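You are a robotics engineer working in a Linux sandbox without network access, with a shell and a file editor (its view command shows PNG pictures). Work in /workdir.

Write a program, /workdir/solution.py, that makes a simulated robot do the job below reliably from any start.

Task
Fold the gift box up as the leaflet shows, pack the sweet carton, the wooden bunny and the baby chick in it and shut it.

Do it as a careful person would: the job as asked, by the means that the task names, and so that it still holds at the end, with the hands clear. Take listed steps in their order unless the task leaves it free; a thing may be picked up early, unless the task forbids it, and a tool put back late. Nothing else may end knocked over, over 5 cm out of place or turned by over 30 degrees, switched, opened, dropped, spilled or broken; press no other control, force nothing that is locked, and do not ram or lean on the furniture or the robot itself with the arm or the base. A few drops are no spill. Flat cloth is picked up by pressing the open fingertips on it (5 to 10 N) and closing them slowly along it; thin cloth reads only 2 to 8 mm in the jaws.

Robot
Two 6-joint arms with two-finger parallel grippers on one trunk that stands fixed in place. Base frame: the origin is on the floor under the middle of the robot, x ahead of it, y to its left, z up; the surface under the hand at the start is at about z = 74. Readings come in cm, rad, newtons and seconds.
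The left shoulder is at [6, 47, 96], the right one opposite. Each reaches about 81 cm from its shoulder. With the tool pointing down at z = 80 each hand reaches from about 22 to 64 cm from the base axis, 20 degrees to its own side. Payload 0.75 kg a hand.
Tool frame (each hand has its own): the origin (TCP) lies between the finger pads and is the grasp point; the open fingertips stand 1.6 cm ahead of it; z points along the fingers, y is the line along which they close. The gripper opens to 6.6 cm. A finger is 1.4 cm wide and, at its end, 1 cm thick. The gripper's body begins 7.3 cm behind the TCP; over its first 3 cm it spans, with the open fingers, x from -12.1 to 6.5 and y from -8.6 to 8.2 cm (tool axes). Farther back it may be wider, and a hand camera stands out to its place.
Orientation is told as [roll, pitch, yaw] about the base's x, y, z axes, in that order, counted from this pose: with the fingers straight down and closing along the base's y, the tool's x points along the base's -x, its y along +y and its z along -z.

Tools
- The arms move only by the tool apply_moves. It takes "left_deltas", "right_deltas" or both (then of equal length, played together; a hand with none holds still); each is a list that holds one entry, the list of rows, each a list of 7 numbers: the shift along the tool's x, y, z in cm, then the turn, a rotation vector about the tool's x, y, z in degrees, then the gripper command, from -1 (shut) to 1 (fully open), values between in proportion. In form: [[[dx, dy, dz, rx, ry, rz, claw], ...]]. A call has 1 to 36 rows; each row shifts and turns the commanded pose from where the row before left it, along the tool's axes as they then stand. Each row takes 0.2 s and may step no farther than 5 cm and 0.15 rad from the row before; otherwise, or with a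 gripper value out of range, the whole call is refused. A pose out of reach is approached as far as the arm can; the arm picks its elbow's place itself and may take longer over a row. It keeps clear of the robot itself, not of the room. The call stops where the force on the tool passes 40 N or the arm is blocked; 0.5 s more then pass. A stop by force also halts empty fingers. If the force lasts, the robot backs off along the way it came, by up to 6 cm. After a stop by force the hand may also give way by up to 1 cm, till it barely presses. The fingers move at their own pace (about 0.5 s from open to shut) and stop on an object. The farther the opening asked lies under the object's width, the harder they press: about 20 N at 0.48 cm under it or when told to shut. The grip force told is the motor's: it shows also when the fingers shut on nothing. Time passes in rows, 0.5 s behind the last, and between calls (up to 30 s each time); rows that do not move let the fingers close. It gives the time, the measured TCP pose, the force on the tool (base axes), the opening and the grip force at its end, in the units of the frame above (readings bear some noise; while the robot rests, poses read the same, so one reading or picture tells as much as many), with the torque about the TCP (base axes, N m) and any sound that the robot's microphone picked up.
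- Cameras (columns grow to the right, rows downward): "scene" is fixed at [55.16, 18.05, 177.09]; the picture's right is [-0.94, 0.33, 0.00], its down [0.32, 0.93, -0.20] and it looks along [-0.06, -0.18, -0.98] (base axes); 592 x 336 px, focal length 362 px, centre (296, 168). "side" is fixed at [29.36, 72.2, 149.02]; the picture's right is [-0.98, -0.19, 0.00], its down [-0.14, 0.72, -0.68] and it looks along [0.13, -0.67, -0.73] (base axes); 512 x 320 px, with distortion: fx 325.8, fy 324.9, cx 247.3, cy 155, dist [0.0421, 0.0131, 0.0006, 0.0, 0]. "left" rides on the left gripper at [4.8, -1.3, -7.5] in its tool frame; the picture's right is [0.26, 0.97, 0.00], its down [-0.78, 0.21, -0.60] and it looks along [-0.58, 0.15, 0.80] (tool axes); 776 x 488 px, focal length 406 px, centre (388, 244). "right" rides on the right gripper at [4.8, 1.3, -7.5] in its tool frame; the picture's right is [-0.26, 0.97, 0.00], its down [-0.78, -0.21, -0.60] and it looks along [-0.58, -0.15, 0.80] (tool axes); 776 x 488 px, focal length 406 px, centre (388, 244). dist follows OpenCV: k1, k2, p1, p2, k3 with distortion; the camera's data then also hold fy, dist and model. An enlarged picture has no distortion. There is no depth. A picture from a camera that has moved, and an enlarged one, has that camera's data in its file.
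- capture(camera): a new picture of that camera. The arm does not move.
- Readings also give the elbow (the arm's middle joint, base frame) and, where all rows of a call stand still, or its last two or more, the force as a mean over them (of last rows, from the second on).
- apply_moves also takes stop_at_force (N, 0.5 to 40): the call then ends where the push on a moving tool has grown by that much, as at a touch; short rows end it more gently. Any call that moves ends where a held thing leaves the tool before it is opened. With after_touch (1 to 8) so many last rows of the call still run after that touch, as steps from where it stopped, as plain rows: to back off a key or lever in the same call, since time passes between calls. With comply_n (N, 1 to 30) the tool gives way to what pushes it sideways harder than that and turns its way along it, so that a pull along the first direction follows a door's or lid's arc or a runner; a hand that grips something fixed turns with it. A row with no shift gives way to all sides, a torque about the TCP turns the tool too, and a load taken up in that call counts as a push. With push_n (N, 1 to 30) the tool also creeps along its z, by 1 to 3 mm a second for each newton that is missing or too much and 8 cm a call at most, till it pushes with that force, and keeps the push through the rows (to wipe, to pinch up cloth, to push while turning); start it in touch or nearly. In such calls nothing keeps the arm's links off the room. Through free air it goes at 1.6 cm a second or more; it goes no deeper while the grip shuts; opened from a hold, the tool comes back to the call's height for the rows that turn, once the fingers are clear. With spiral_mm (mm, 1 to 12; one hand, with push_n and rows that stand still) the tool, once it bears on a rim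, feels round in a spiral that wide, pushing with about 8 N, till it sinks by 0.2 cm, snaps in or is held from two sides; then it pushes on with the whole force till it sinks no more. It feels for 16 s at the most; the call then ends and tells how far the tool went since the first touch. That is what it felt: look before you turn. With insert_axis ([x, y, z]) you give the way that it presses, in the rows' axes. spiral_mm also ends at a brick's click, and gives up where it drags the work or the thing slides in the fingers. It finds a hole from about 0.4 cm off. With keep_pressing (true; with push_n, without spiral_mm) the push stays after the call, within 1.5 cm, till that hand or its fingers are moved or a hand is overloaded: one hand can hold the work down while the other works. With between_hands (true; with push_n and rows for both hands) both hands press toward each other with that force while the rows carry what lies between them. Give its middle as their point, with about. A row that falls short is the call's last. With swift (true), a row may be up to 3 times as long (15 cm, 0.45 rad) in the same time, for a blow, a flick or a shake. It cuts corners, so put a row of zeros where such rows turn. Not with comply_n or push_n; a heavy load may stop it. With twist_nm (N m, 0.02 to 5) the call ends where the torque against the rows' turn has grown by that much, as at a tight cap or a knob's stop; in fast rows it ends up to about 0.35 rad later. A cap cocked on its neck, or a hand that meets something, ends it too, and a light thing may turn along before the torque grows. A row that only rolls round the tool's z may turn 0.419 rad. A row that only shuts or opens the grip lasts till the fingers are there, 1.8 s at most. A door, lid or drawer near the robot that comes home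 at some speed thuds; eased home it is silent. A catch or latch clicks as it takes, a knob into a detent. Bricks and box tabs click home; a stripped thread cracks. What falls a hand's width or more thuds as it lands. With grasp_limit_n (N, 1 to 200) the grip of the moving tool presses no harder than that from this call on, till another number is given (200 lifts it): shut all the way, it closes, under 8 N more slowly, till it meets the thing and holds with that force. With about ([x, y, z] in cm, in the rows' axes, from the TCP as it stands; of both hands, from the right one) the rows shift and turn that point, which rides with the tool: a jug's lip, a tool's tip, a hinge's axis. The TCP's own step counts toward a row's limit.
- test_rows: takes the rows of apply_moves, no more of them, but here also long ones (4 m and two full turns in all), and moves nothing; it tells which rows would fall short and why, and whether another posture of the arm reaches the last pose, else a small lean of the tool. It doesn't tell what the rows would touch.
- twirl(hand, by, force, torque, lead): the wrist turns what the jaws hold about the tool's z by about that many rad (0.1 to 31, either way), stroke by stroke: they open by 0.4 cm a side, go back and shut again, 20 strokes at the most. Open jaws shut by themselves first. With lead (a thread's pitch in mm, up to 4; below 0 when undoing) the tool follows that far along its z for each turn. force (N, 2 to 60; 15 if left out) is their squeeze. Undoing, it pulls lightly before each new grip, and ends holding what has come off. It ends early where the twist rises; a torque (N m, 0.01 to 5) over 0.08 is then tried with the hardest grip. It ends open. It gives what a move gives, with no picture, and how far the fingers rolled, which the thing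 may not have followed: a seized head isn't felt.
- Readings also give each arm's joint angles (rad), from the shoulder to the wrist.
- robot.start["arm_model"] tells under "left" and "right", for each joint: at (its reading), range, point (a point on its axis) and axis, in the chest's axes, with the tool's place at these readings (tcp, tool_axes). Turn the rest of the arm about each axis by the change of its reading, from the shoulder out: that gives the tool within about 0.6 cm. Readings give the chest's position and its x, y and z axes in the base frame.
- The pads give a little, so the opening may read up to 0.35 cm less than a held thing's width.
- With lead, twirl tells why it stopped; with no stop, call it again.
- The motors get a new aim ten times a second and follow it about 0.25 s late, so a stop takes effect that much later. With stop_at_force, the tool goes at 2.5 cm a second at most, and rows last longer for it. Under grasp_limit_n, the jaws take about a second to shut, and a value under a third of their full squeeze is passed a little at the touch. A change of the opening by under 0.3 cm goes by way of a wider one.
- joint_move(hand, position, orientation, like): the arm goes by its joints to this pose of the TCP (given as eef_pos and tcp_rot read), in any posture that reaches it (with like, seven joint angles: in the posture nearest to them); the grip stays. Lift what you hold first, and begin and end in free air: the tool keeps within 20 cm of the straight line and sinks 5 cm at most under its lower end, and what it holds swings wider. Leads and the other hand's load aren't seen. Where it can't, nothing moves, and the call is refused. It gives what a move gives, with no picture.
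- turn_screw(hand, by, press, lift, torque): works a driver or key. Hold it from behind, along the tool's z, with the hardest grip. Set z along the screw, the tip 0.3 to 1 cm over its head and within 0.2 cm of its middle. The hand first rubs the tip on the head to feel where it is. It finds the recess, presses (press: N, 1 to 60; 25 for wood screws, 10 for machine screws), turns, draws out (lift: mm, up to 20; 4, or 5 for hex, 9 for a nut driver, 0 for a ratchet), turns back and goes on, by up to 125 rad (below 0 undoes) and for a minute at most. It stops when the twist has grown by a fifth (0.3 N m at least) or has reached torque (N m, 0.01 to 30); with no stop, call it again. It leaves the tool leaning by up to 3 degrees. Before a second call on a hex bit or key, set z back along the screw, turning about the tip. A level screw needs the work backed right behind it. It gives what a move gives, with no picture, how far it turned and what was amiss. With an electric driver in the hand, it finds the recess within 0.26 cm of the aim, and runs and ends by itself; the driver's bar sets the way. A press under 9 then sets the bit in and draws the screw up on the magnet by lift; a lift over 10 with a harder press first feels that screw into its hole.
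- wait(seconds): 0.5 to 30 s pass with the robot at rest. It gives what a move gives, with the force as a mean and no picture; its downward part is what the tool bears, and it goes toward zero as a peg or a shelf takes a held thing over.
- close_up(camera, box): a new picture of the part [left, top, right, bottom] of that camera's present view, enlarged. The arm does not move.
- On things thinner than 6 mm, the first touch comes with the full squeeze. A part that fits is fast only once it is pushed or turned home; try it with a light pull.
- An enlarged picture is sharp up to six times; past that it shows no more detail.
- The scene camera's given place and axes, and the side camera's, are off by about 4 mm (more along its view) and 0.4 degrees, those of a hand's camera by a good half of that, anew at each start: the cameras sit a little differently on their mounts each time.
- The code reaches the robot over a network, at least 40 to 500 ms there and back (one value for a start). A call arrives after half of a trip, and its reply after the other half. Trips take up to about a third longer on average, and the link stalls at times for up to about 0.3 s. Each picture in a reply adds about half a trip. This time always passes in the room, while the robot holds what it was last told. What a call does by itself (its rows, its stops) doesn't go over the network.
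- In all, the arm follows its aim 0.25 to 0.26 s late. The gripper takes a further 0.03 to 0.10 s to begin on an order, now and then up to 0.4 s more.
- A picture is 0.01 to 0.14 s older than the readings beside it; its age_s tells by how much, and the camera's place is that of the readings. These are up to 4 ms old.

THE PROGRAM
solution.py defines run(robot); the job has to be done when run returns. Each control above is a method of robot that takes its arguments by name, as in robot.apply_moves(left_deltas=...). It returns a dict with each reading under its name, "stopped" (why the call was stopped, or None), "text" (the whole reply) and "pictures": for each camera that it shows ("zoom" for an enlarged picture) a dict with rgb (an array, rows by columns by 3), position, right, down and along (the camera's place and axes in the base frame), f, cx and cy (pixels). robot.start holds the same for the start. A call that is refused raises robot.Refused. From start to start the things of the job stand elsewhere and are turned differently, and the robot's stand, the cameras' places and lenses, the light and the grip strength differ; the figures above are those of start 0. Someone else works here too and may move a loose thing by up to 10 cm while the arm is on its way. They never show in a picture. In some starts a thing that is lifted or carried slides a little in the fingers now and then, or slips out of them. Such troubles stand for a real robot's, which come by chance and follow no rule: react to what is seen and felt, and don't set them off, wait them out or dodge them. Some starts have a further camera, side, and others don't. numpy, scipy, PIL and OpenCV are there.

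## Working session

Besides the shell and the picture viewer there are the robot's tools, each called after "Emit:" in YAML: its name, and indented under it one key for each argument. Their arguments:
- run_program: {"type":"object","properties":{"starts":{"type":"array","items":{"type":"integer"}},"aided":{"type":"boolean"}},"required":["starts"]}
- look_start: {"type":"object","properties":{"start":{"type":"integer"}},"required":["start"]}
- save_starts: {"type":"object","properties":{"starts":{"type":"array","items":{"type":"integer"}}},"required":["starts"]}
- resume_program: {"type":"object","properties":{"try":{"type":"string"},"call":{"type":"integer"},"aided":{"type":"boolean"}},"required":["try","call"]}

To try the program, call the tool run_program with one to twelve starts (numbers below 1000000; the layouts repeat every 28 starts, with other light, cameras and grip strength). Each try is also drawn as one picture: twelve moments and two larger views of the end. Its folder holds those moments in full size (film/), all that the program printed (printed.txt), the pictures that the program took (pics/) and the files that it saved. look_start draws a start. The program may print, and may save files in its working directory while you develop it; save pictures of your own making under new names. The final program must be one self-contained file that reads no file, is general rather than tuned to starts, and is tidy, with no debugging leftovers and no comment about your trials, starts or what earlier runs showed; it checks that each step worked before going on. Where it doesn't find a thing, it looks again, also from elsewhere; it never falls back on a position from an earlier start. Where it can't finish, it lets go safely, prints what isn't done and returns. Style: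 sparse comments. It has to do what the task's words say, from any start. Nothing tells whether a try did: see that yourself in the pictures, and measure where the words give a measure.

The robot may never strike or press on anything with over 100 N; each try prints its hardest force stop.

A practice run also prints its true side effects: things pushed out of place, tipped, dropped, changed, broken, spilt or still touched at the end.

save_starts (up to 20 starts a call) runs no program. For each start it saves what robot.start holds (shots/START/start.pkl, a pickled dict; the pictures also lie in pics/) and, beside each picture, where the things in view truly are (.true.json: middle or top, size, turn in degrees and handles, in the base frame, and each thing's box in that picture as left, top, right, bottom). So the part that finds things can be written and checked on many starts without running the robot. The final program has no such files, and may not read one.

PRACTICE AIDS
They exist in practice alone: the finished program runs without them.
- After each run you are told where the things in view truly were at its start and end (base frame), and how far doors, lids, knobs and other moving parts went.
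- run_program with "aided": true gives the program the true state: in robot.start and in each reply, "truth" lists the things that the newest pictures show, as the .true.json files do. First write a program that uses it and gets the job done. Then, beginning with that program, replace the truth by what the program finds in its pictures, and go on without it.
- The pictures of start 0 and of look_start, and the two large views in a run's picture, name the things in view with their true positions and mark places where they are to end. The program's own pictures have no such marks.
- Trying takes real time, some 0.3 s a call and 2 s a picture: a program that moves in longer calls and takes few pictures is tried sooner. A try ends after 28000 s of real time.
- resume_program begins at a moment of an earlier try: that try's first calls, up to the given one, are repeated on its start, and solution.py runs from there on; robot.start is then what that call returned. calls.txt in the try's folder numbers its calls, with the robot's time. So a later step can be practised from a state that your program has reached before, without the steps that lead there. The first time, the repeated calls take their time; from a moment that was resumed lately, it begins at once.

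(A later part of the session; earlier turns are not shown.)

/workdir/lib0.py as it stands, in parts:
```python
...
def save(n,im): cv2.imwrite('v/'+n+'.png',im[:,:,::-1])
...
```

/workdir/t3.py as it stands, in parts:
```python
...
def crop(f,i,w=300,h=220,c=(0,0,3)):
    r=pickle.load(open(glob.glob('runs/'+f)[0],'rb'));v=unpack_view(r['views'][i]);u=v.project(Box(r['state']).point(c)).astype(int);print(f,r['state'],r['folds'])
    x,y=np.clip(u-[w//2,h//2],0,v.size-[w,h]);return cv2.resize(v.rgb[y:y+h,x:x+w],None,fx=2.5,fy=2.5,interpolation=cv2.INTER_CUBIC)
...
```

View /workdir/v/end086_0.png

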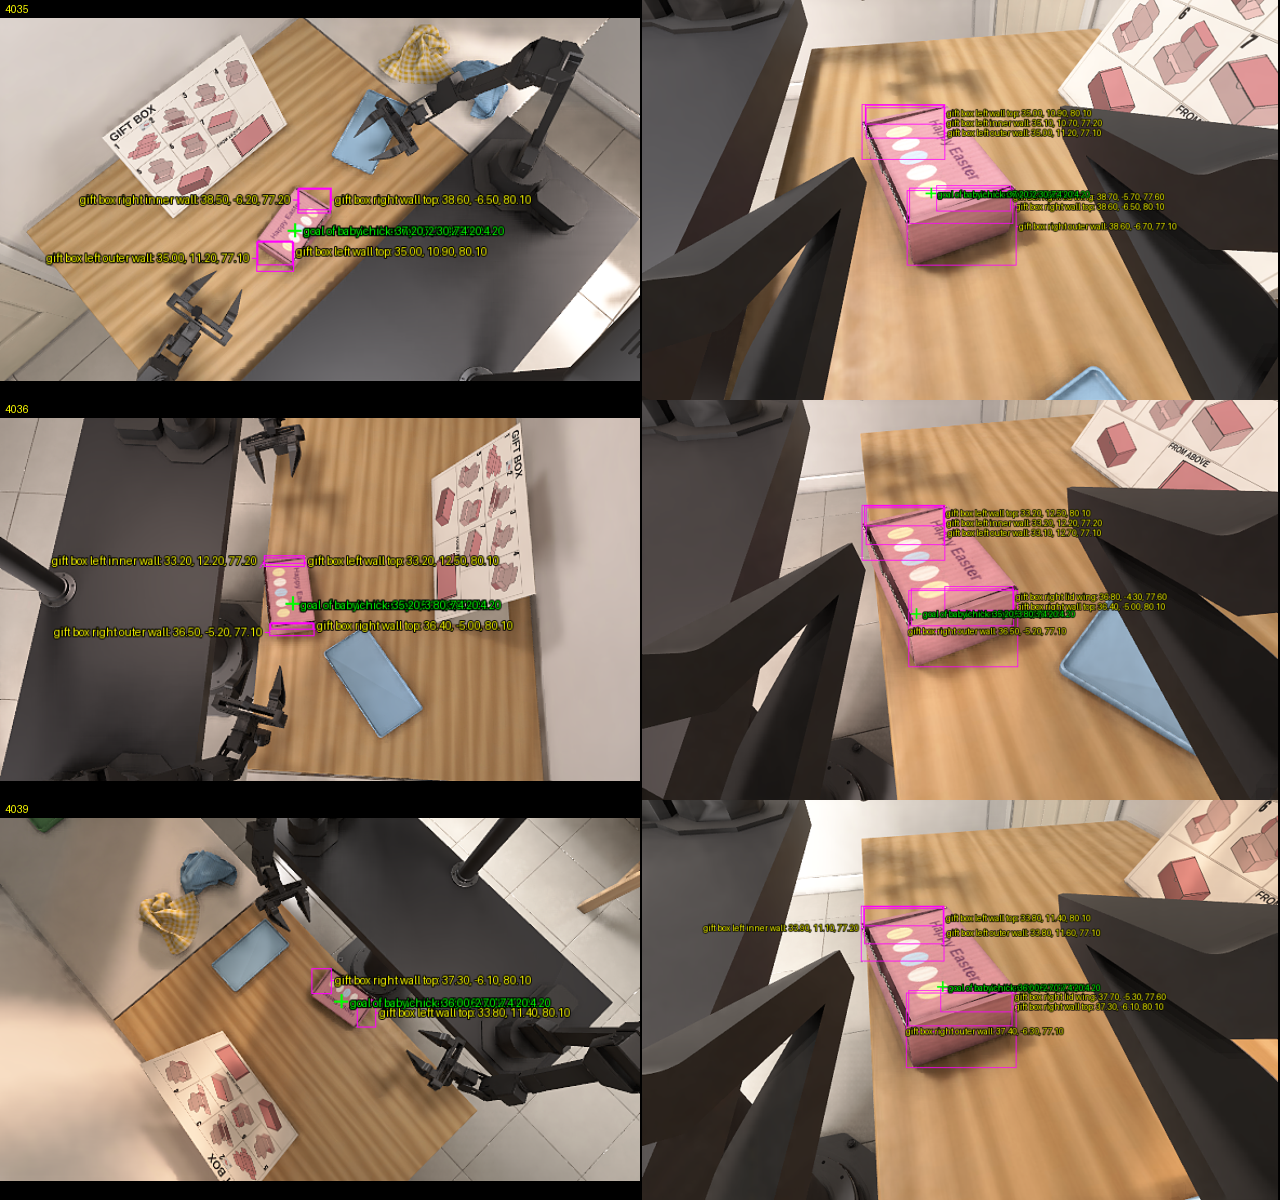

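View /workdir/v/end086_1.png

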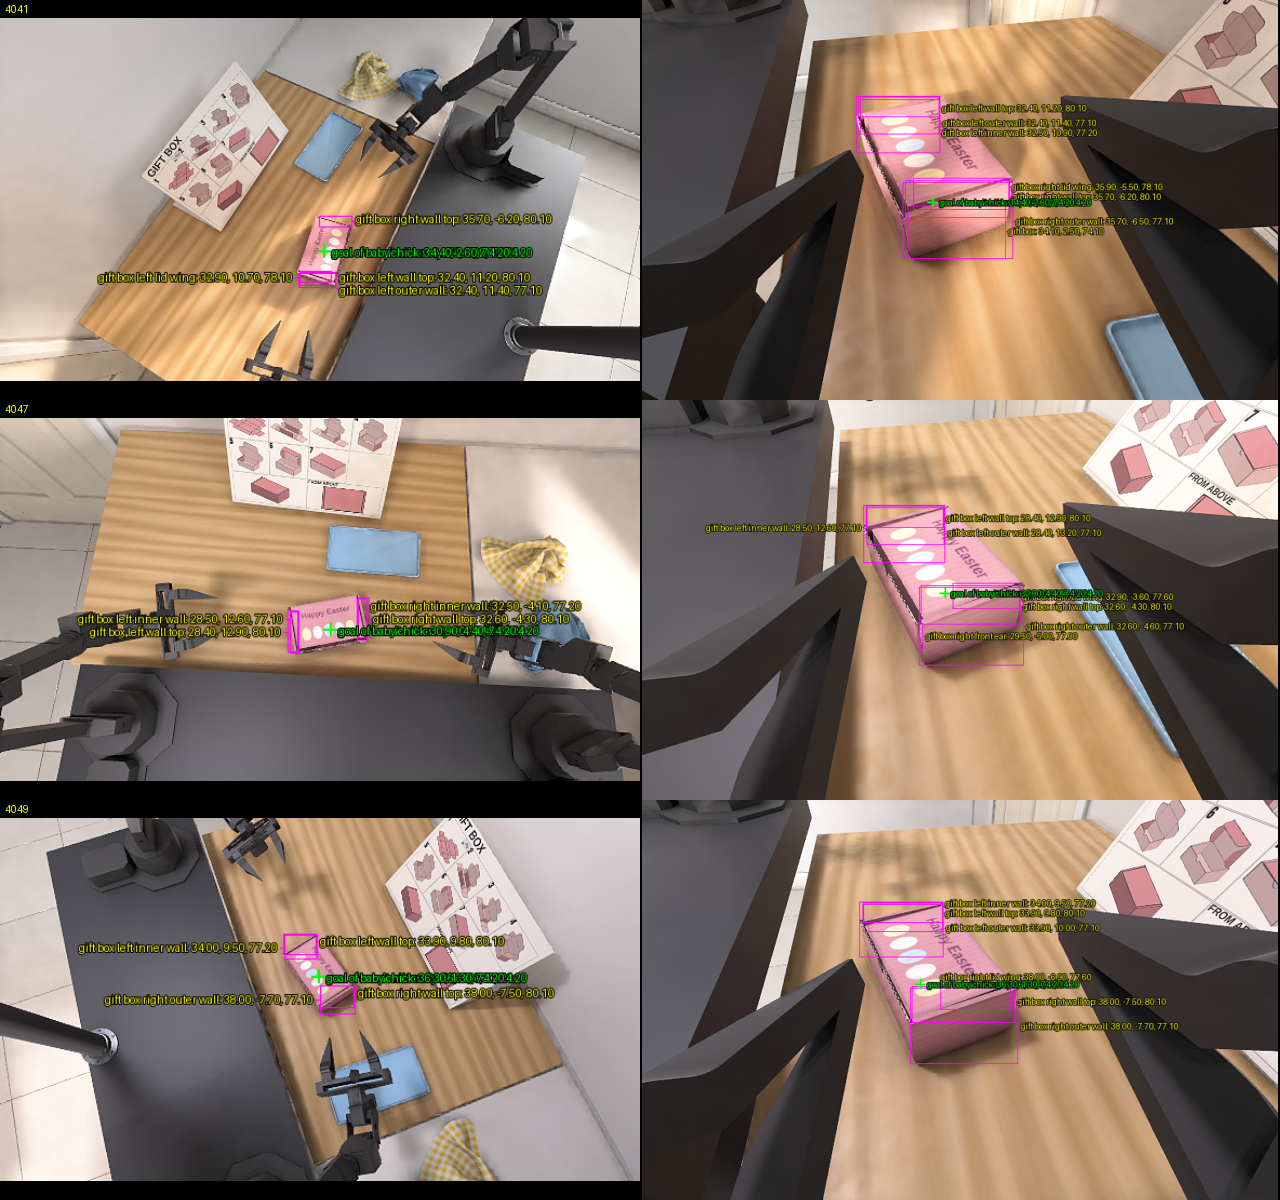

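View /workdir/v/end086_2.png

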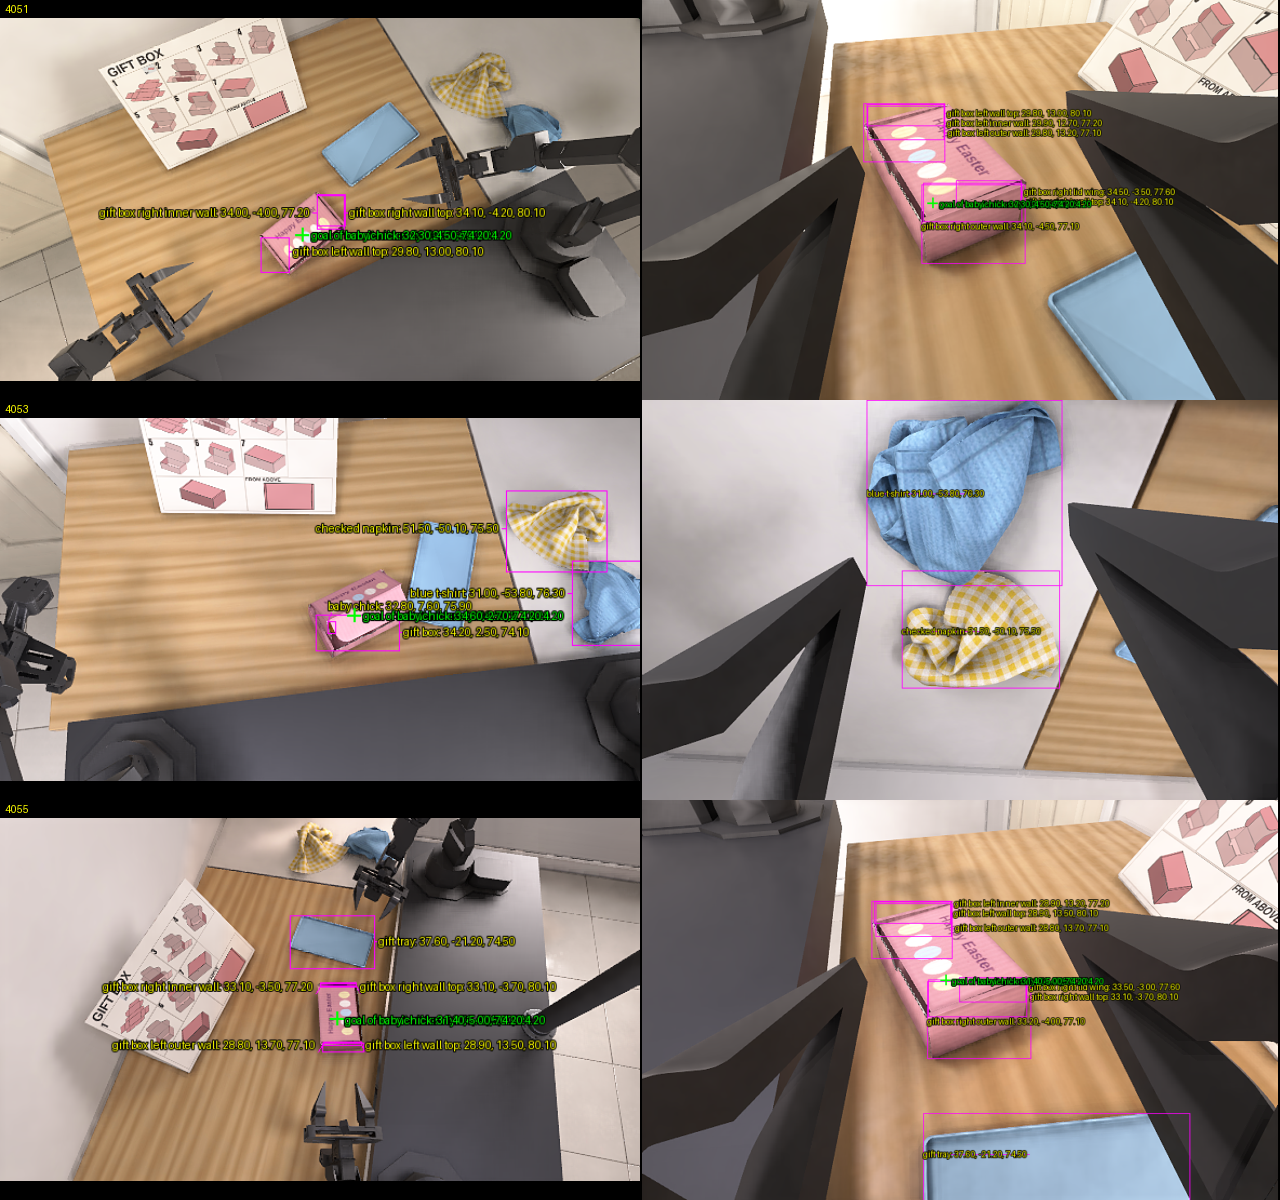

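View /workdir/v/end086_3.png

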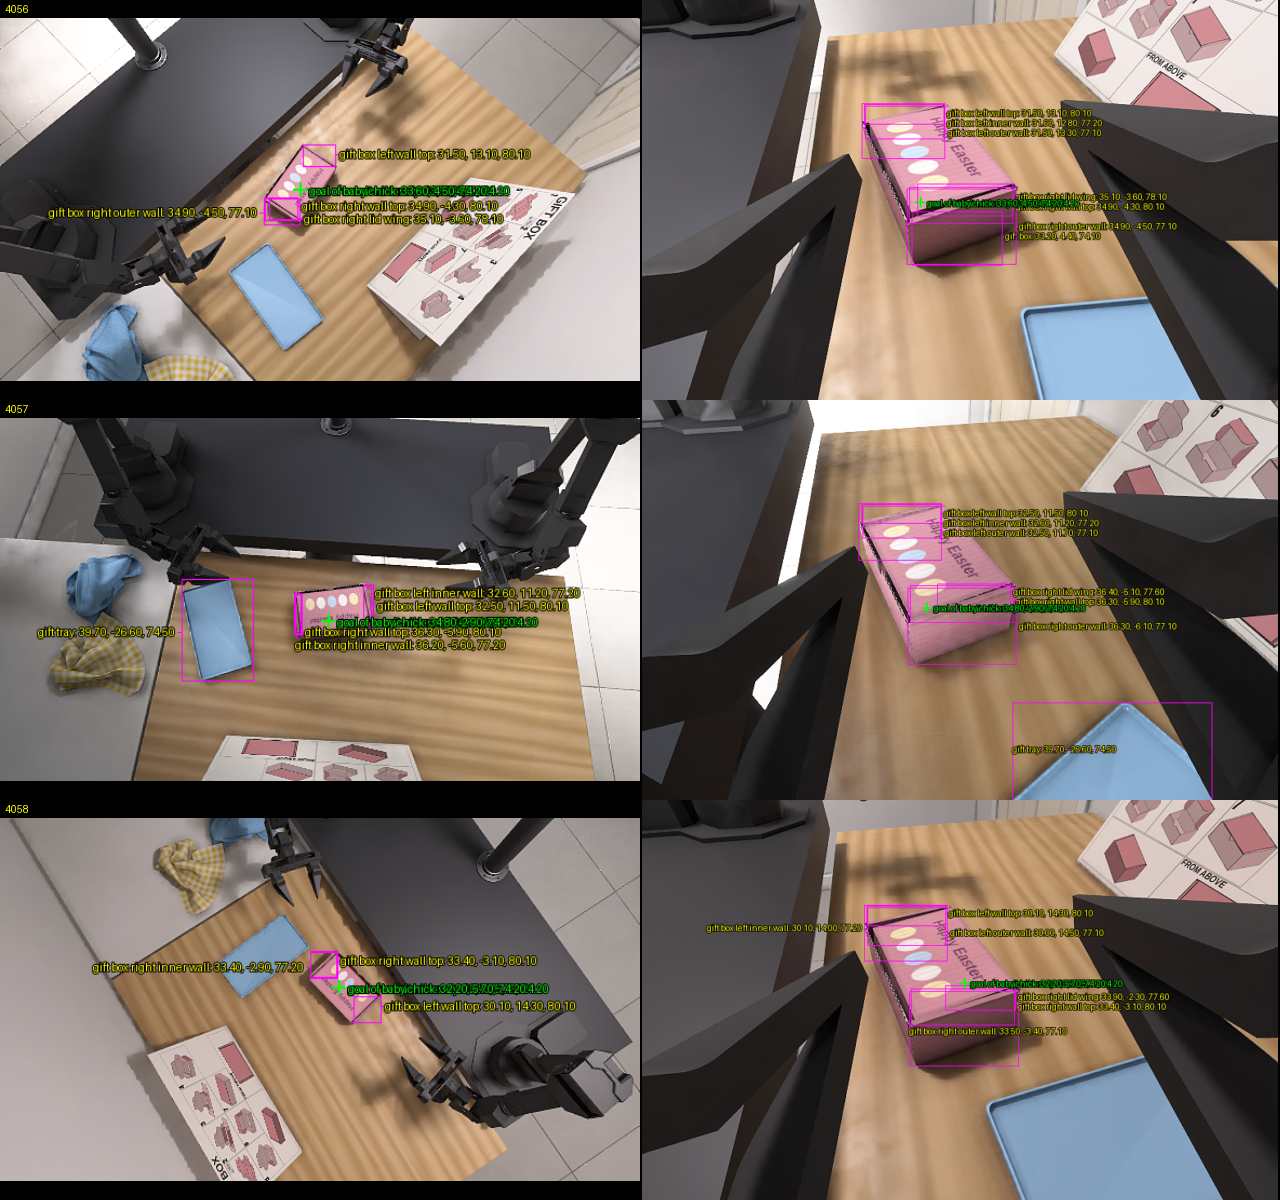

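```bash
cd /workdir; python3 - <<'E'
from PIL import Image, ImageDraw
S=[4041,4056,4035,4047,4057,4058]
o=Image.new('RGB',(1500,1000))
for i,s in enumerate(S):
    im=Image.open(f'runs/086_start{s}/film.png').convert('RGB')
    o.paste(im.crop((845,685,1035,875)).resize((500,500),Image.LANCZOS),(500*(i%3),500*(i//3)))
    ImageDraw.Draw(o).text((500*(i%3)+5,500*(i//3)+3),str(s),fill=(255,255,0))
o.save('v/lid086.png')
E
grep -n "def " m_task.py; sed -n '/def fold_wing/,$p' m_task.py; for s in 4041 4056 4055; do tail -9 runs/086_start$s/printed.txt; done
```

```text
10:def rim_stance(p, inward, edge, tilt, lean, camera):
19:def in_tray(points, place):
23:def outside_tray(points, place, half):
28:def side_wall(h):
33:    def __init__(self, robot):
37:    def pressing(self, kind, g, seeds, spread, force, grip=-1, limit=6.5):
39:        def plan(x, y, *stance):
44:    def on_floor(self, g):
46:        def plan(x, y, heading, lean):
53:    def on_flap(self, g):
56:    def on_front(self, g):
58:        def plan(y, out, camera):
64:    def on_tuck(self, g):
66:        def plan(out, aside, camera):
72:    def behind(self, g):
74:        def plan(y, height, *stance):
79:    def shift_tray(self, h, place):
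86:        def pose(at, side, along, camera, tilt):
93:        def plan(*option):
96:        def act(*option):
107:    def catch_edge(self, h, p, R, inward, more=0.0):
125:    def pry(self, h, pose, inward, more, stages):
141:    def lift_back(self, h):
145:        def pose(a, tilt):
151:        def plan(tilt):
154:        def act(tilt):
160:    def bend_back(self, h, angle):
166:        def pose(a, y, *option):
171:        def plan(*option):
175:        def act(*option):
186:    def carry(self, h, place):
190:        def pose(box, out, aside, back=0.0):
195:        def plan(*option):
200:        def act(*option):
212:    def lift_front(self, h):
216:        def pose(a, aside, tilt, camera):
221:        def plan(*option):
224:        def act(*option):
225:            def arc(*angles):
239:    def bend(self, h, name, spot, angle, seeds, spread, hold):
243:        def pose(a, *option):
250:        def plan(*option):
253:        def act(*option):
262:    def bend_front(self, h, angle):
265:    def fold_ear(self, h, wall, angle):
269:    def fold_wing(self, h, angle):
273:    def square_back(self, h):
278:        def pose(box, tilt, camera, back=0):
282:        def plan(*option):
285:        def act(*option):
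293:    def rolled(self, h, outer, over):
297:    def lift_side(self, h):
302:        def pose(a, x, tilt):
306:        def plan(*option):
309:        def catch_in_air(p, R):
318:        def act(*option):
330:    def leaning(self, h, lean, tilt, camera):
336:    def on_side(self, h, box, lean, reach, x, tilt, camera=0):
343:    def raise_side(self, h):
348:        def entry(x, tilt, late):
355:        def course(x, tilt, late):
359:        def plan(*option):
362:        def act(*option):
369:    def crease_side(self, h):
375:        def path(x, tilt, late, camera):
379:        def plan(*option):
382:        def act(*option):
398:    def roll_side(self, h):
404:        def path(x, first, tilt, late):
420:        def plan(*option):
423:        def act(*option):
451:    def click_side(self, h):
453:        def pose(x, *stance):
457:        def plan(*option):
460:        def act(*option):
468:    def pack(self, h, gift):
471:        def poses(ahead, out, flip, pick_ahead, pick_out):
478:        def plan(*option):
483:        def set_down(R, course):
499:        def act(*option):
525:    def nudge(self, h, gift):
530:        def pose(shift, *stance):
534:        def plan(*option):
537:        def act(*option):
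546:    def fold_tuck(self, h, angle):
550:        def bent(a):
553:        def pose(box, slant, camera, back=0.0):
558:        def plan(*option):
562:        def act(*option):
571:    def bend_tuck(self, h):
576:        def path(y, out, late, camera):
583:        def plan(*option):
586:        def act(*option):
595:    def shut_lid(self, h):
602:        def path(y, out, first, last, camera):
603:            def axes(a):
615:        def plan(*option):
618:        def act(*option):
    def fold_wing(self, h, angle):
        seeds = [(4, 68, 150, -50, 69, 182), (5, 60, 85, -45, 59, -80)]
        return self.bend(h, f"{h} wing", (16.8, WING_AT + 4.1), angle, seeds, (10, 8, 30) * 2, self.on_tuck(OTHER[h]))

    def square_back(self, h):
        """Pulls the back wall upright by its ear."""
        name = f"{h} back ear"
        boxes = [self.box.folded({"back": a, name: 90}) for a in (self.box["back"], 90)]

        def pose(box, tilt, camera, back=0):
            R = self.stance(h, 90 - box["back"] - tilt, 0, camera)
            return box.point([8.4, SIDE[h] * (EAR_AT + 3.6), 0], name) - back * R[:, 2], R

        def plan(*option):
            return [(way(*pose(box, *option), grip_of(2)), box, (name, f"{h} front ear")) for box in boxes]

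        def act(*option):
            self.travel(h, *pose(boxes[0], *option, 5), grip_of(3))
            self.move(h, way(*pose(boxes[0], *option), speed=6), *[way(grip=-1)] * 4)
            self.move(h, way(*pose(boxes[1], *option), push=-4 * Z, speed=2), *[way(push=-4 * Z)] * 15)
            self.move(h, way(), *[way(grip=grip_of(3))] * 3, way(*pose(boxes[1], *option, 5), speed=8))
            return {"back": 85, name: 90}
        return Step(h, plan, [(45, 0), (38, 180)], (6, 0), act, self.on_front(OTHER[h]))

    def rolled(self, h, outer, over):
        top = min(0.7 * over, 90)
        return self.box.folded({f"{h} outer": outer, f"{h} top": top, f"{h} inner": over - top})

    def lift_side(self, h):
        """Bends a side flap's free end up by its edge, which it catches on the table or while the other hand lifts the box a little."""
        inward, edge, g = self.along(h, 0, -1, 0), -self.box.vector(X), OTHER[h]
        first, lead = ((-4, 0), (-8, 0.25), (-1, 0.1), (-6, 0.4))[self.attempt // 2 % 4]

        def pose(a, x, tilt):
            c, s = polar(a)
            return rim_stance(self.at(h, x, 15.4 + 5.98 * c, 5.98 * s), inward, edge, np.interp(a, (2, 20), (7, tilt)), np.interp(a, (0, 9, 33), (first, 10, 25)), -1)

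        def plan(*option):
            return [(way(*pose(a, *option), -1), self.rolled(h, 0, a), (f"{h} inner",)) for a in (0, 20, 33, 62)]

        def catch_in_air(p, R):
            (q, S), push = self.arms[g].goal, self.arms[g].push
            self.travel(h, p + R[:, 2] - 1.6 * inward, R, -1)
            self.settle(h)
            self.move(g, way(q + 1.4 * Z, turn(cross(Z, inward), 2) @ S, speed=3), way())
            self.move(h, way(p + R[:, 2] + 0.2 * inward, push=1.5 * inward, speed=3), way())
            self.move(g, way(q, S, speed=3), way(push=push))
            return 0.8 * R[:, 2]

        def act(*option):
            if self.attempt > 2 and self.attempt % 2:
                error, preload, angles = catch_in_air(*pose(19, *option)), 3.6, (19, 33, 48, 62, 76)
            else:
                (error, preload), angles = self.catch_edge(h, *pose(0, *option), inward), (2, 5, 9, 19, 33, 48, 62)
            self.move(h, *[way(pose(a, *option)[0] + error + np.interp(a, (0, 14), (lead, 0.4)) * inward, pose(a, *option)[1], push=-preload * self.along(h, 0, *polar(a)), speed=8)
                           for a in angles])
            self.wait(4)
            self.move(h, way(*pose(45, *option), speed=8), way(pose(30, *option)[0] - 3 * inward))
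            return {f"{h} top": 5, f"{h} inner": 23}
        return Step(h, plan, [(0, 0)], (0.4, 5), act, self.on_front(g))

    def leaning(self, h, lean, tilt, camera):
        """Tool axes that close across a side wall, and the way out of the box along their closing line."""
        inward = self.along(h, 0, -1, 0)
        R = turn(cross(inward, Z), lean) @ self.stance(h, -tilt, 0, camera)
        return R, -R[:, 1] * np.sign(R[:, 1] @ inward)

    def on_side(self, h, box, lean, reach, x, tilt, camera=0):
        """The pose with the shut fingers on the back of a side's inner wall, that far from its crease."""
        R, out = self.leaning(h, lean, tilt, camera)
        n = -box.vector(Z, f"{h} inner")
        under = (5.8 - reach) * np.tan(np.radians(np.clip(90 - lean - box[f"{h} outer"] - box.over(h), 0, 35)))
        return box.point([x, SIDE[h] * (INNER_AT + reach), 0], f"{h} inner") + n * (0.1 + under + bear(R, n, -1)) + 0.5 * out, R, -1

    def raise_side(self, h):
        """Gets under a side wall's lifted end and pushes the wall up against the ears."""
        inward, over, deeper = self.along(h, 0, -1, 0), self.box.over(h), 0.5 if self.attempt % 2 else 1.1
        boxes = [self.rolled(h, *a) for a in ((10, over + 28), (24, max(over + 28, 54)), (44, 63), (66, 68), (89, 80), (62, 62), (40, 36))]

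        def entry(x, tilt, late):
            R, out = self.leaning(h, 28, tilt, 0)
            edges = [self.rolled(h, 0, over + a).point([x, SIDE[h] * 21.4, 0], f"{h} inner") for a in (0, 10, 22)]
            floor = TABLE + 0.15 + bear(R, Z) - out[2]
            tips = [edge + R[:, 2] * min(edge[2] - floor, 1.6 + more) / -R[2, 2] + out + 0.3 * inward for edge, more in zip(edges, (0, deeper / 2, deeper))]
            return [way(tips[0] - 1.8 * inward, R, -1)] + [way(tip, speed=4) for tip in tips]

        def course(x, tilt, late):
            return [way(*self.on_side(h, box, lean, reach, x, np.interp(box[f"{h} outer"], (0, 90), (tilt, late))), speed=6)
                    for box, lean, reach in zip(boxes, (28, 26, 22, 20, 20, 20, 22), np.r_[3.6 - deeper, 3 - deeper, 2.8 - deeper / 2, [2.6] * 4])]

        def plan(*option):
            return [(point, box, side_wall(h)) for point, box in zip(entry(*option)[:1] + course(*option), [self.box] + boxes)]

        def act(*option):
            self.travel(h, *entry(*option)[0][:3])
            self.move(h, *entry(*option), *course(*option)[:5], *[way()] * 15)
            self.move(h, *course(*option)[5:])
            return {f"{h} outer": 48, f"{h} top": 10, f"{h} inner": 28}
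        return Step(h, plan, [(0, 0, 28)], (0.4, 5, 4), act, self.on_front(OTHER[h]))

    def crease_side(self, h):
        """Pushes a raised side wall against the ears and presses the narrow strip on its top flat."""
        arm, inward = self.arms[h], self.along(h, 0, -1, 0)
        outer, top, inner = (self.box[name] for name in side_wall(h)[:3])
        boxes = [self.box.folded(dict(zip(side_wall(h), folds))) for folds in [(a, top, inner) for a in np.linspace(outer, 91, 4)] + [(90, 20, 70)]]

        def path(x, tilt, late, camera):
            poses = [self.on_side(h, box, lean, 0.4, x, np.interp(box[f"{h} outer"], (50, 90), (tilt, late)), camera) for box, lean in zip(boxes, (16, 14, 11, 8, 0))]
            return [(poses[0][0] - 2 * inward, *poses[0][1:])] + poses

        def plan(*option):
            return [(way(*pose), box, side_wall(h)) for pose, box in zip(path(*option), [self.box] + boxes)]

        def act(*option):
            poses = path(*option)
            self.travel(h, *poses[0])
            self.settle(h)
            self.move(h, *[way(*pose, speed=4) for pose in poses[1:-1]])
            self.move(h, way(*poses[-1], push=inward - 2 * Z, speed=2), way(push=2 * inward - 8 * Z), way(push=3 * inward - 14 * Z))
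            start = arm.pose[0]
            for force in (6, 8, 10, 11):
                self.press(h, force * inward - 23 * Z)
                if arm.pose[0][2] < start[2] - 0.3 or (arm.pose[0] - start) @ inward > 1:
                    break
            self.wait(3)
            self.move(h, way(push=2 * inward - 8 * Z), way(), way(poses[-1][0] - 1.5 * inward + 1.5 * Z, speed=4), way(poses[-1][0] - 5 * inward + 4 * Z))
            return {f"{h} outer": 50, f"{h} top": 45, f"{h} inner": 45}
        return Step(h, plan, [(0, 15, 22, 180), (0.8, 16, 38, 0)], (0.4, 6, 3, 0), act, self.on_front(OTHER[h]))

    def roll_side(self, h):
        """Takes a creased side wall between the fingers, rolls it over the ears and draws its tabs into their slots."""
        arm, inward, outer, over = self.arms[h], self.along(h, 0, -1, 0), self.box[f"{h} outer"], self.box.over(h)
        steep = over < 82  # the inner wall then stands so high that the leading finger has to push it down first
        boxes = [self.rolled(h, *a) for a in [*zip(np.linspace(outer, 90, 3), (over, over + 8, 110) if steep else [110] * 3)] + [(90, a) for a in (122, 143, 162, 180)]]

        def path(x, first, tilt, late):
            first = max(first, 22)
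            wide = np.interp(first, (22, 42), (5.2, 3))
            # the tool's lean, its opening and its depth below the ridge
            course = [(first, wide, 0.9), (first / 2 + 9, wide / 2 + 1.5, 0.9), (17, 3, 0.9), (8, 2.6, 1.3), (2, 2.2, 2), (0, 1.5, 2.5), (0, 0.7, 2.5)]
            poses = []
            for box, (lean, gap, deep) in zip(boxes, course):
                slant = np.interp(lean, (4, 22), (late, tilt))
                R, out = self.leaning(h, lean, slant, 180)
                aside = 0.1 + deep * np.tan(np.radians(max(lean + box[f"{h} outer"] - 90, 0))) - gap / 2
                p = box.point([x, SIDE[h] * TOP_AT, 0], f"{h} outer") - deep * self.along(h, 0, *polar(90 - lean)) + aside * out
                if steep and len(poses) < 2:
                    p = self.on_side(h, box, lean, 2.8, x, slant, 180)[0] + gap / 2 * out
                poses.append((p, R, grip_of(gap)))
            return [(poses[0][0] - 2 * inward + 2.5 * Z, *poses[0][1:])] + poses

        def plan(*option):
            return [(way(*pose), box, side_wall(h)) for pose, box in zip(path(*option), [self.box] + boxes)]

        def act(*option):
            poses = path(*option)
            p, R, _ = poses[-1]
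            self.travel(h, *poses[0])
            self.settle(h)
            self.move(h, *[way(*pose, speed=4) for pose in poses[1:4]])
            for pose in poses[4:-1]:
                self.move(h, way(*pose, speed=2), way())
                if arm.pose[0][2] > pose[0][2] + 1.3:
                    raise Failed("the side wall does not go between the fingers")
            clicks = self.clicks
            for pinch, drag, force in ((10, 3, 6), (13, 6, 14), (16, 10, 22)):
                for lift in (0.3, 0.7, 1.2):
                    self.move(h, way(p + lift * Z, R, -1, speed=1), *[way()] * 5, grasp_limit_n=pinch)
                    if arm.gap < 0.77:
                        break
                if not 0.3 < arm.gap < 1.3:
                    break
                down = -(force if arm.gap < 0.9 else 6) * Z
                self.move(h, way(), way(), way(p - 0.9 * Z, push=down, speed=2), way(push=down), grasp_limit_n=drag)
                if self.clicks > clicks or drag == 10:
                    break
                self.move(h, way(grip=grip_of(1.3)), way(), way(p, speed=2), way())
            self.move(h, way(grip=grip_of(2.5), push=-3 * Z), way(), way(p - 4.5 * R[:, 2], speed=8), grasp_limit_n=200)
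            return {f"{h} outer": 90, f"{h} top": 88, f"{h} inner": 92}
        seeds = [(-0.6, 26, 6, 18), (0.8, 30, 40, 26)]
        return Step(h, plan, seeds[:1] if h == "left" and self.attempt % 3 else seeds, (0.3, 3, 6, 4), act, self.on_front(OTHER[h]))

    def click_side(self, h):
        """Presses a rolled wall down till its tabs click."""
        def pose(x, *stance):
            R = self.stance(h, *stance)
            return self.at(h, x, 8.85, HIGH + 0.3) + Z * bear(R, Z), R

        def plan(*option):
            return [(way(*pose(*option), -1), self.box, side_wall(h)[:3])]

        def act(*option):
            p, R = pose(*option)
            self.travel(h, p + 1.5 * Z, R, -1)
            self.move(h, way(p, speed=3), way(push=-6 * Z), way(push=-14 * Z), *[way(push=-23 * Z)] * 3)
            self.move(h, way(), way(p + 3 * Z, speed=8))
            return {f"{h} outer": 90, f"{h} top": 90, f"{h} inner": 90}
        return Step(h, plan, [(0, -14, 4, 180), (0, -33, 4, 0)], (0.3, 6, 2, 8), act, self.on_front(OTHER[h]))

    def pack(self, h, gift):
        arm, wide, (lean, way_in) = self.arms[h], grip_of(gift.width + 1.5), WAYS_IN[gift.name]

        def poses(ahead, out, flip, pick_ahead, pick_out):
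            R = turn(Z, gift.heading + flip - self.box.state[2]) @ self.stance(h, ahead + pick_ahead, out + pick_out, 180)
            S = self.stance(h, max(ahead, -21.5), out + SIDE[h] * lean, 180)
            height, x = 0.25 + bear(R, Z, gift.width + 1.5), 0.5 - 0.6 * polar(flip)[0] * (gift.name == "bunny")
            course = [self.box.point([x, y, 0.1 + max(height, 0.15 + bear(S, Z, gift.width)) + up]) for y, up in way_in]
            return gift.foot + height * Z, R, [course[0] + 7 * self.box.vector([0, *polar(90 - lean)])] + course, S

        def plan(*option):
            p, R, course, S = poses(*option)
            return [(way(p + up * Z, R, wide), self.box, ("tray",)) for up in (0, 8)] + [None] + \
                   [(way(goal, S, grip_of(gift.width)), self.box, ("floor",)) for goal in (course[0], course[1], course[-1])]

        def set_down(R, course):
            self.travel(h, course[0], R, load=gift.width)
            self.settle(h)
            for aside, short in ((0, 0.7), (0.6, 0.9), (0, 2.2)):
                shift = self.box.vector(aside * Y)
                self.move(h, way(course[1] + shift, speed=8))
                if abs(arm.gap - gift.width) < 1.3 and arm.pose[0][2] < course[1][2] + 0.9:
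                    self.move(h, *[way(p + shift, speed=3) for p in course[2:-1]], way(course[-1] + shift / 2, speed=3), way())
                    if arm.pose[0][2] < course[-1][2] + short:
                        break
                self.move(h, way(arm.pose[0] + 0.8 * Z, speed=5))
            else:
                raise Failed(f"the {gift.name} did not get down")
            self.carrying = False
            self.move(h, way(grip=grip_of(arm.gap + 0.85)), way(), way(), way(arm.goal[0] - 2.5 * R[:, 2], speed=3), way(course[0], speed=8), grasp_limit_n=200)

        def act(*option):
            p, R, course, S = poses(*option)
            self.travel(h, p + 5.5 * Z, R, wide)
            self.settle(h)
            self.confirm()
            p = p + self.aim(h, gift)
            self.move(h, way(p + 4 * Z, speed=6), way(p), way(), way(grip=-1), *[way()] * 5, grasp_limit_n=14)
            if abs(arm.gap - gift.width) > 1.3:
                raise Failed(f"the {gift.name} is not in the fingers")
            self.carrying = True
            self.stowed.discard(gift.name)
            try:
                self.move(h, way(p + 8 * Z, speed=10))
                set_down(S, course)
            except Failed:
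                if self.carrying and arm.gap > 1.5:
                    self.back_out(h)
                    set_down(R, [p + 8 * Z, p + 1.5 * Z, p])
                    self.trail[h] = []
                raise
            self.stowed.add(gift.name)
            self.note({gift.name: Gift(gift.name, [*course[-1][:2], TABLE + CARD], self.box.state[2] - option[2])})
            return {}
        seeds = [(-18, 0, flip, 0, 0) for flip in (0, 180) + (90, 270) * (gift.name == "chick")]
        return Step(h, plan, seeds, (2, 0.7, 0, 2.5, 0.7 if gift.name == "chick" else 1.6), act)

    def nudge(self, h, gift):
        """Draws a gift off the side wall with a finger on its top, so that the lid's wing has room."""
        points = np.concatenate(gift.parts)
        top = points[points[:, 2] > points[:, 2].max() - 0.15].mean(0)

        def pose(shift, *stance):
            R = self.stance(h, *stance)
            return top + self.along(h, 0, -shift, bear(R, Z)), R

        def plan(*option):
            return [(way(*pose(shift, *option), -1), self.box, ()) for shift in (0, 1)]

        def act(*option):
            p, R = pose(0, *option)
            self.travel(h, p - 6 * R[:, 2], R, -1)
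            self.settle(h)
            self.move(h, way(p, speed=4), way(push=-5 * Z), way(pose(0.7, *option)[0], push=self.along(h, 0, -2, -5), speed=1), way(push=self.along(h, 0, -2, -5)))
            self.move(h, way(), way(self.arms[h].goal[0] - 6 * R[:, 2], speed=6))
            return {}
        return Step(h, plan, [(-14, 0, 180), (-25, 0, 0), (-5, 10, 90)], (6, 5, 15), act, self.on_front(OTHER[h]))

    def fold_tuck(self, h, angle):
        """Pinches the tuck flap from the side and turns it about its crease."""
        now, left = self.box["tuck"], self.box.folded({"tuck": 0.6 * angle})

        def bent(a):
            return self.box.folded({"tuck": a, "lid": self.box["lid"] + min((a - now) / 2, 9)})

        def pose(box, slant, camera, back=0.0):
            c, s = polar(slant)
            R = tool_axes(box.vector([-s, -SIDE[h] * c, 0], "tuck"), box.vector([0, 0, camera], "tuck"))
            return box.point([TUCK_AT + 2.8, SIDE[h] * 5.8, 0], "tuck") - back * R[:, 2], R

        def plan(*option):
            boxes = [bent(a) for a in np.linspace(now, angle, 5)]
            return [(way(*pose(self.box, *option, 5), 0), self.box, ("tuck",))] + [(way(*pose(box, *option), -0.9), box, ("tuck", f"{h} wing")) for box in boxes]

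        def act(*option):
            self.travel(h, *pose(self.box, *option, 5), 0.3)
            self.move(h, way(*pose(self.box, *option), speed=6), *[way(grip=-1)] * 4)
            self.move(h, *[way(*pose(bent(a), *option), speed=5) for a in np.linspace(now, angle, 12)[1:]])
            self.wait(7)
            self.move(h, way(*pose(bent(0.8 * angle), *option), speed=5), way(*pose(left, *option)), *[way(grip=-0.4)] * 3, way(*pose(left, *option, 6), speed=8))
            return {"tuck": 0.59 * angle}
        return Step(h, plan, [(17, 1), (17, -1)], (10, 0), act, self.behind(OTHER[h]))

    def bend_tuck(self, h):
        """Bends the tuck flap of a half-shut lid further in, by pushing its free edge toward the hinge."""
        back = self.box["back"]
        boxes = [self.box.folded({"lid": a - back, "tuck": t}) for a, t in np.linspace((back + self.box["lid"], self.box["tuck"]), (130, 132), 7)]

        def path(y, out, late, camera):
            poses = []
            for box, ahead in zip(boxes, np.linspace(-2, late, 7)):
                R = self.stance(h, ahead, out, camera)
                poses.append((box.point([27.26, SIDE[h] * y, 0], "tuck") + 1.2 * R[:, 2] - box.vector(X) * bear(R, box.vector(X)), R, -1))
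            return [(poses[0][0] - self.box.vector(2 * X), *poses[0][1:])] + poses

        def plan(*option):
            return [(way(*pose), box, ("tuck", "lid")) for pose, box in zip(path(*option), [self.box] + boxes)]

        def act(*option):
            poses = path(*option)
            self.travel(h, *poses[0])
            self.move(h, *[way(*pose, speed=4) for pose in poses[1:]])
            self.wait(7)
            self.move(h, *[way(*pose, speed=5) for pose in poses[-2::-1]])
            return {"lid": 140 - back, "tuck": 72}
        return Step(h, plan, [(1, 20, -18, 90), (1, 20, -18, -90)], (1, 8, 3, 0), act, self.behind(OTHER[h]))

    def shut_lid(self, h):
        """Brings the lid down with a finger on the tuck flap, which it bends in, and then with the other one on the lid."""
        back, tuck, total = self.box["back"], self.box["tuck"], self.box["back"] + self.box["lid"]
        course = [(total, tuck - 25), (total, tuck)] + [(total + 14, tuck + 16)] * bool(total < 125) + [(122, 102)] * bool(total < 104)
        course = (course + TUCKING) * bool(total < 157)
        boxes, ends = ([self.box.folded({"lid": a - back, "tuck": t}) for a, t in part] for part in (course, ((167, 100), (180, 90))))

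        def path(y, out, first, last, camera):
            def axes(a):
                R = self.stance(h, np.interp(a, (100, 150), (first, last)), out, camera)
                return R, R[:, 1] * np.sign(R[:, 1] @ self.box.vector(X))
            poses = []
            for box, (a, _) in zip(boxes, course):
                (R, rear), n = axes(a), -box.vector(Z, "tuck")
                p = box.point([TUCK_AT + 2.7, SIDE[h] * y, 0], "tuck") + n * (0.1 + 0.7 * abs(R[:, 0] @ n) + max(n @ rear, 0))
                poses.append((p + 2.25 * rear, R, grip_of(4.5)))
            R, rear = axes(180)
            lid = [(box.point([TUCK_AT - 4.2, SIDE[h] * y, 0], "lid") + Z * (0.1 + 0.7 * abs(R[2, 0])) - 3.2 * rear, R, grip_of(6.4)) for box in ends]
            return (poses or [(lid[0][0] + 4 * Z, *lid[0][1:])]) + lid

        def plan(*option):
            return [(way(*pose), box, ("tuck", "lid")) for pose, box in zip(path(*option), [self.box] + boxes[1:] + ends)]

        def act(*option):
            poses = path(*option)
            self.travel(h, *poses[0])
            for pose in poses[1:]:
                self.move(h, way(*pose, speed=4))
            self.move(h, way(push=-6 * Z))
            if self.arms[h].pose[0][2] < poses[-1][0][2] + 0.6:
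                self.wait(10)
            self.move(h, way(poses[-1][0] + 5 * Z, speed=5))
            return {"lid": 178 - back, "tuck": 90}
        return Step(h, plan, [(0, 25, 0, -12, 90), (0, 25, 0, -12, -90)], (1, 8, 8, 4, 0), act, self.behind(OTHER[h]))
1201 s: crease the left side
1243 s: roll the left side in
1305 s: pack the carton
1355 s: pack the bunny
1408 s: pack the chick
1461 s: fold the left wing
1508 s: fold the right wing
1561 s: fold the tuck
1611 s: shut the lid
1029 s: crease the left side
1064 s: roll the left side in
1119 s: pack the carton
1170 s: pack the bunny
1222 s: pack the chick
1293 s: fold the left wing
1335 s: fold the right wing
1382 s: fold the tuck
1425 s: shut the lid
1186 s: roll the left side in
1245 s: pack the carton
1297 s: pack the bunny
1347 s: pack the chick
1396 s: fold the left wing
1437 s: fold the right wing
1483 s: fold the tuck
1524 s: shut the lid
1550 s: shut the lid
```

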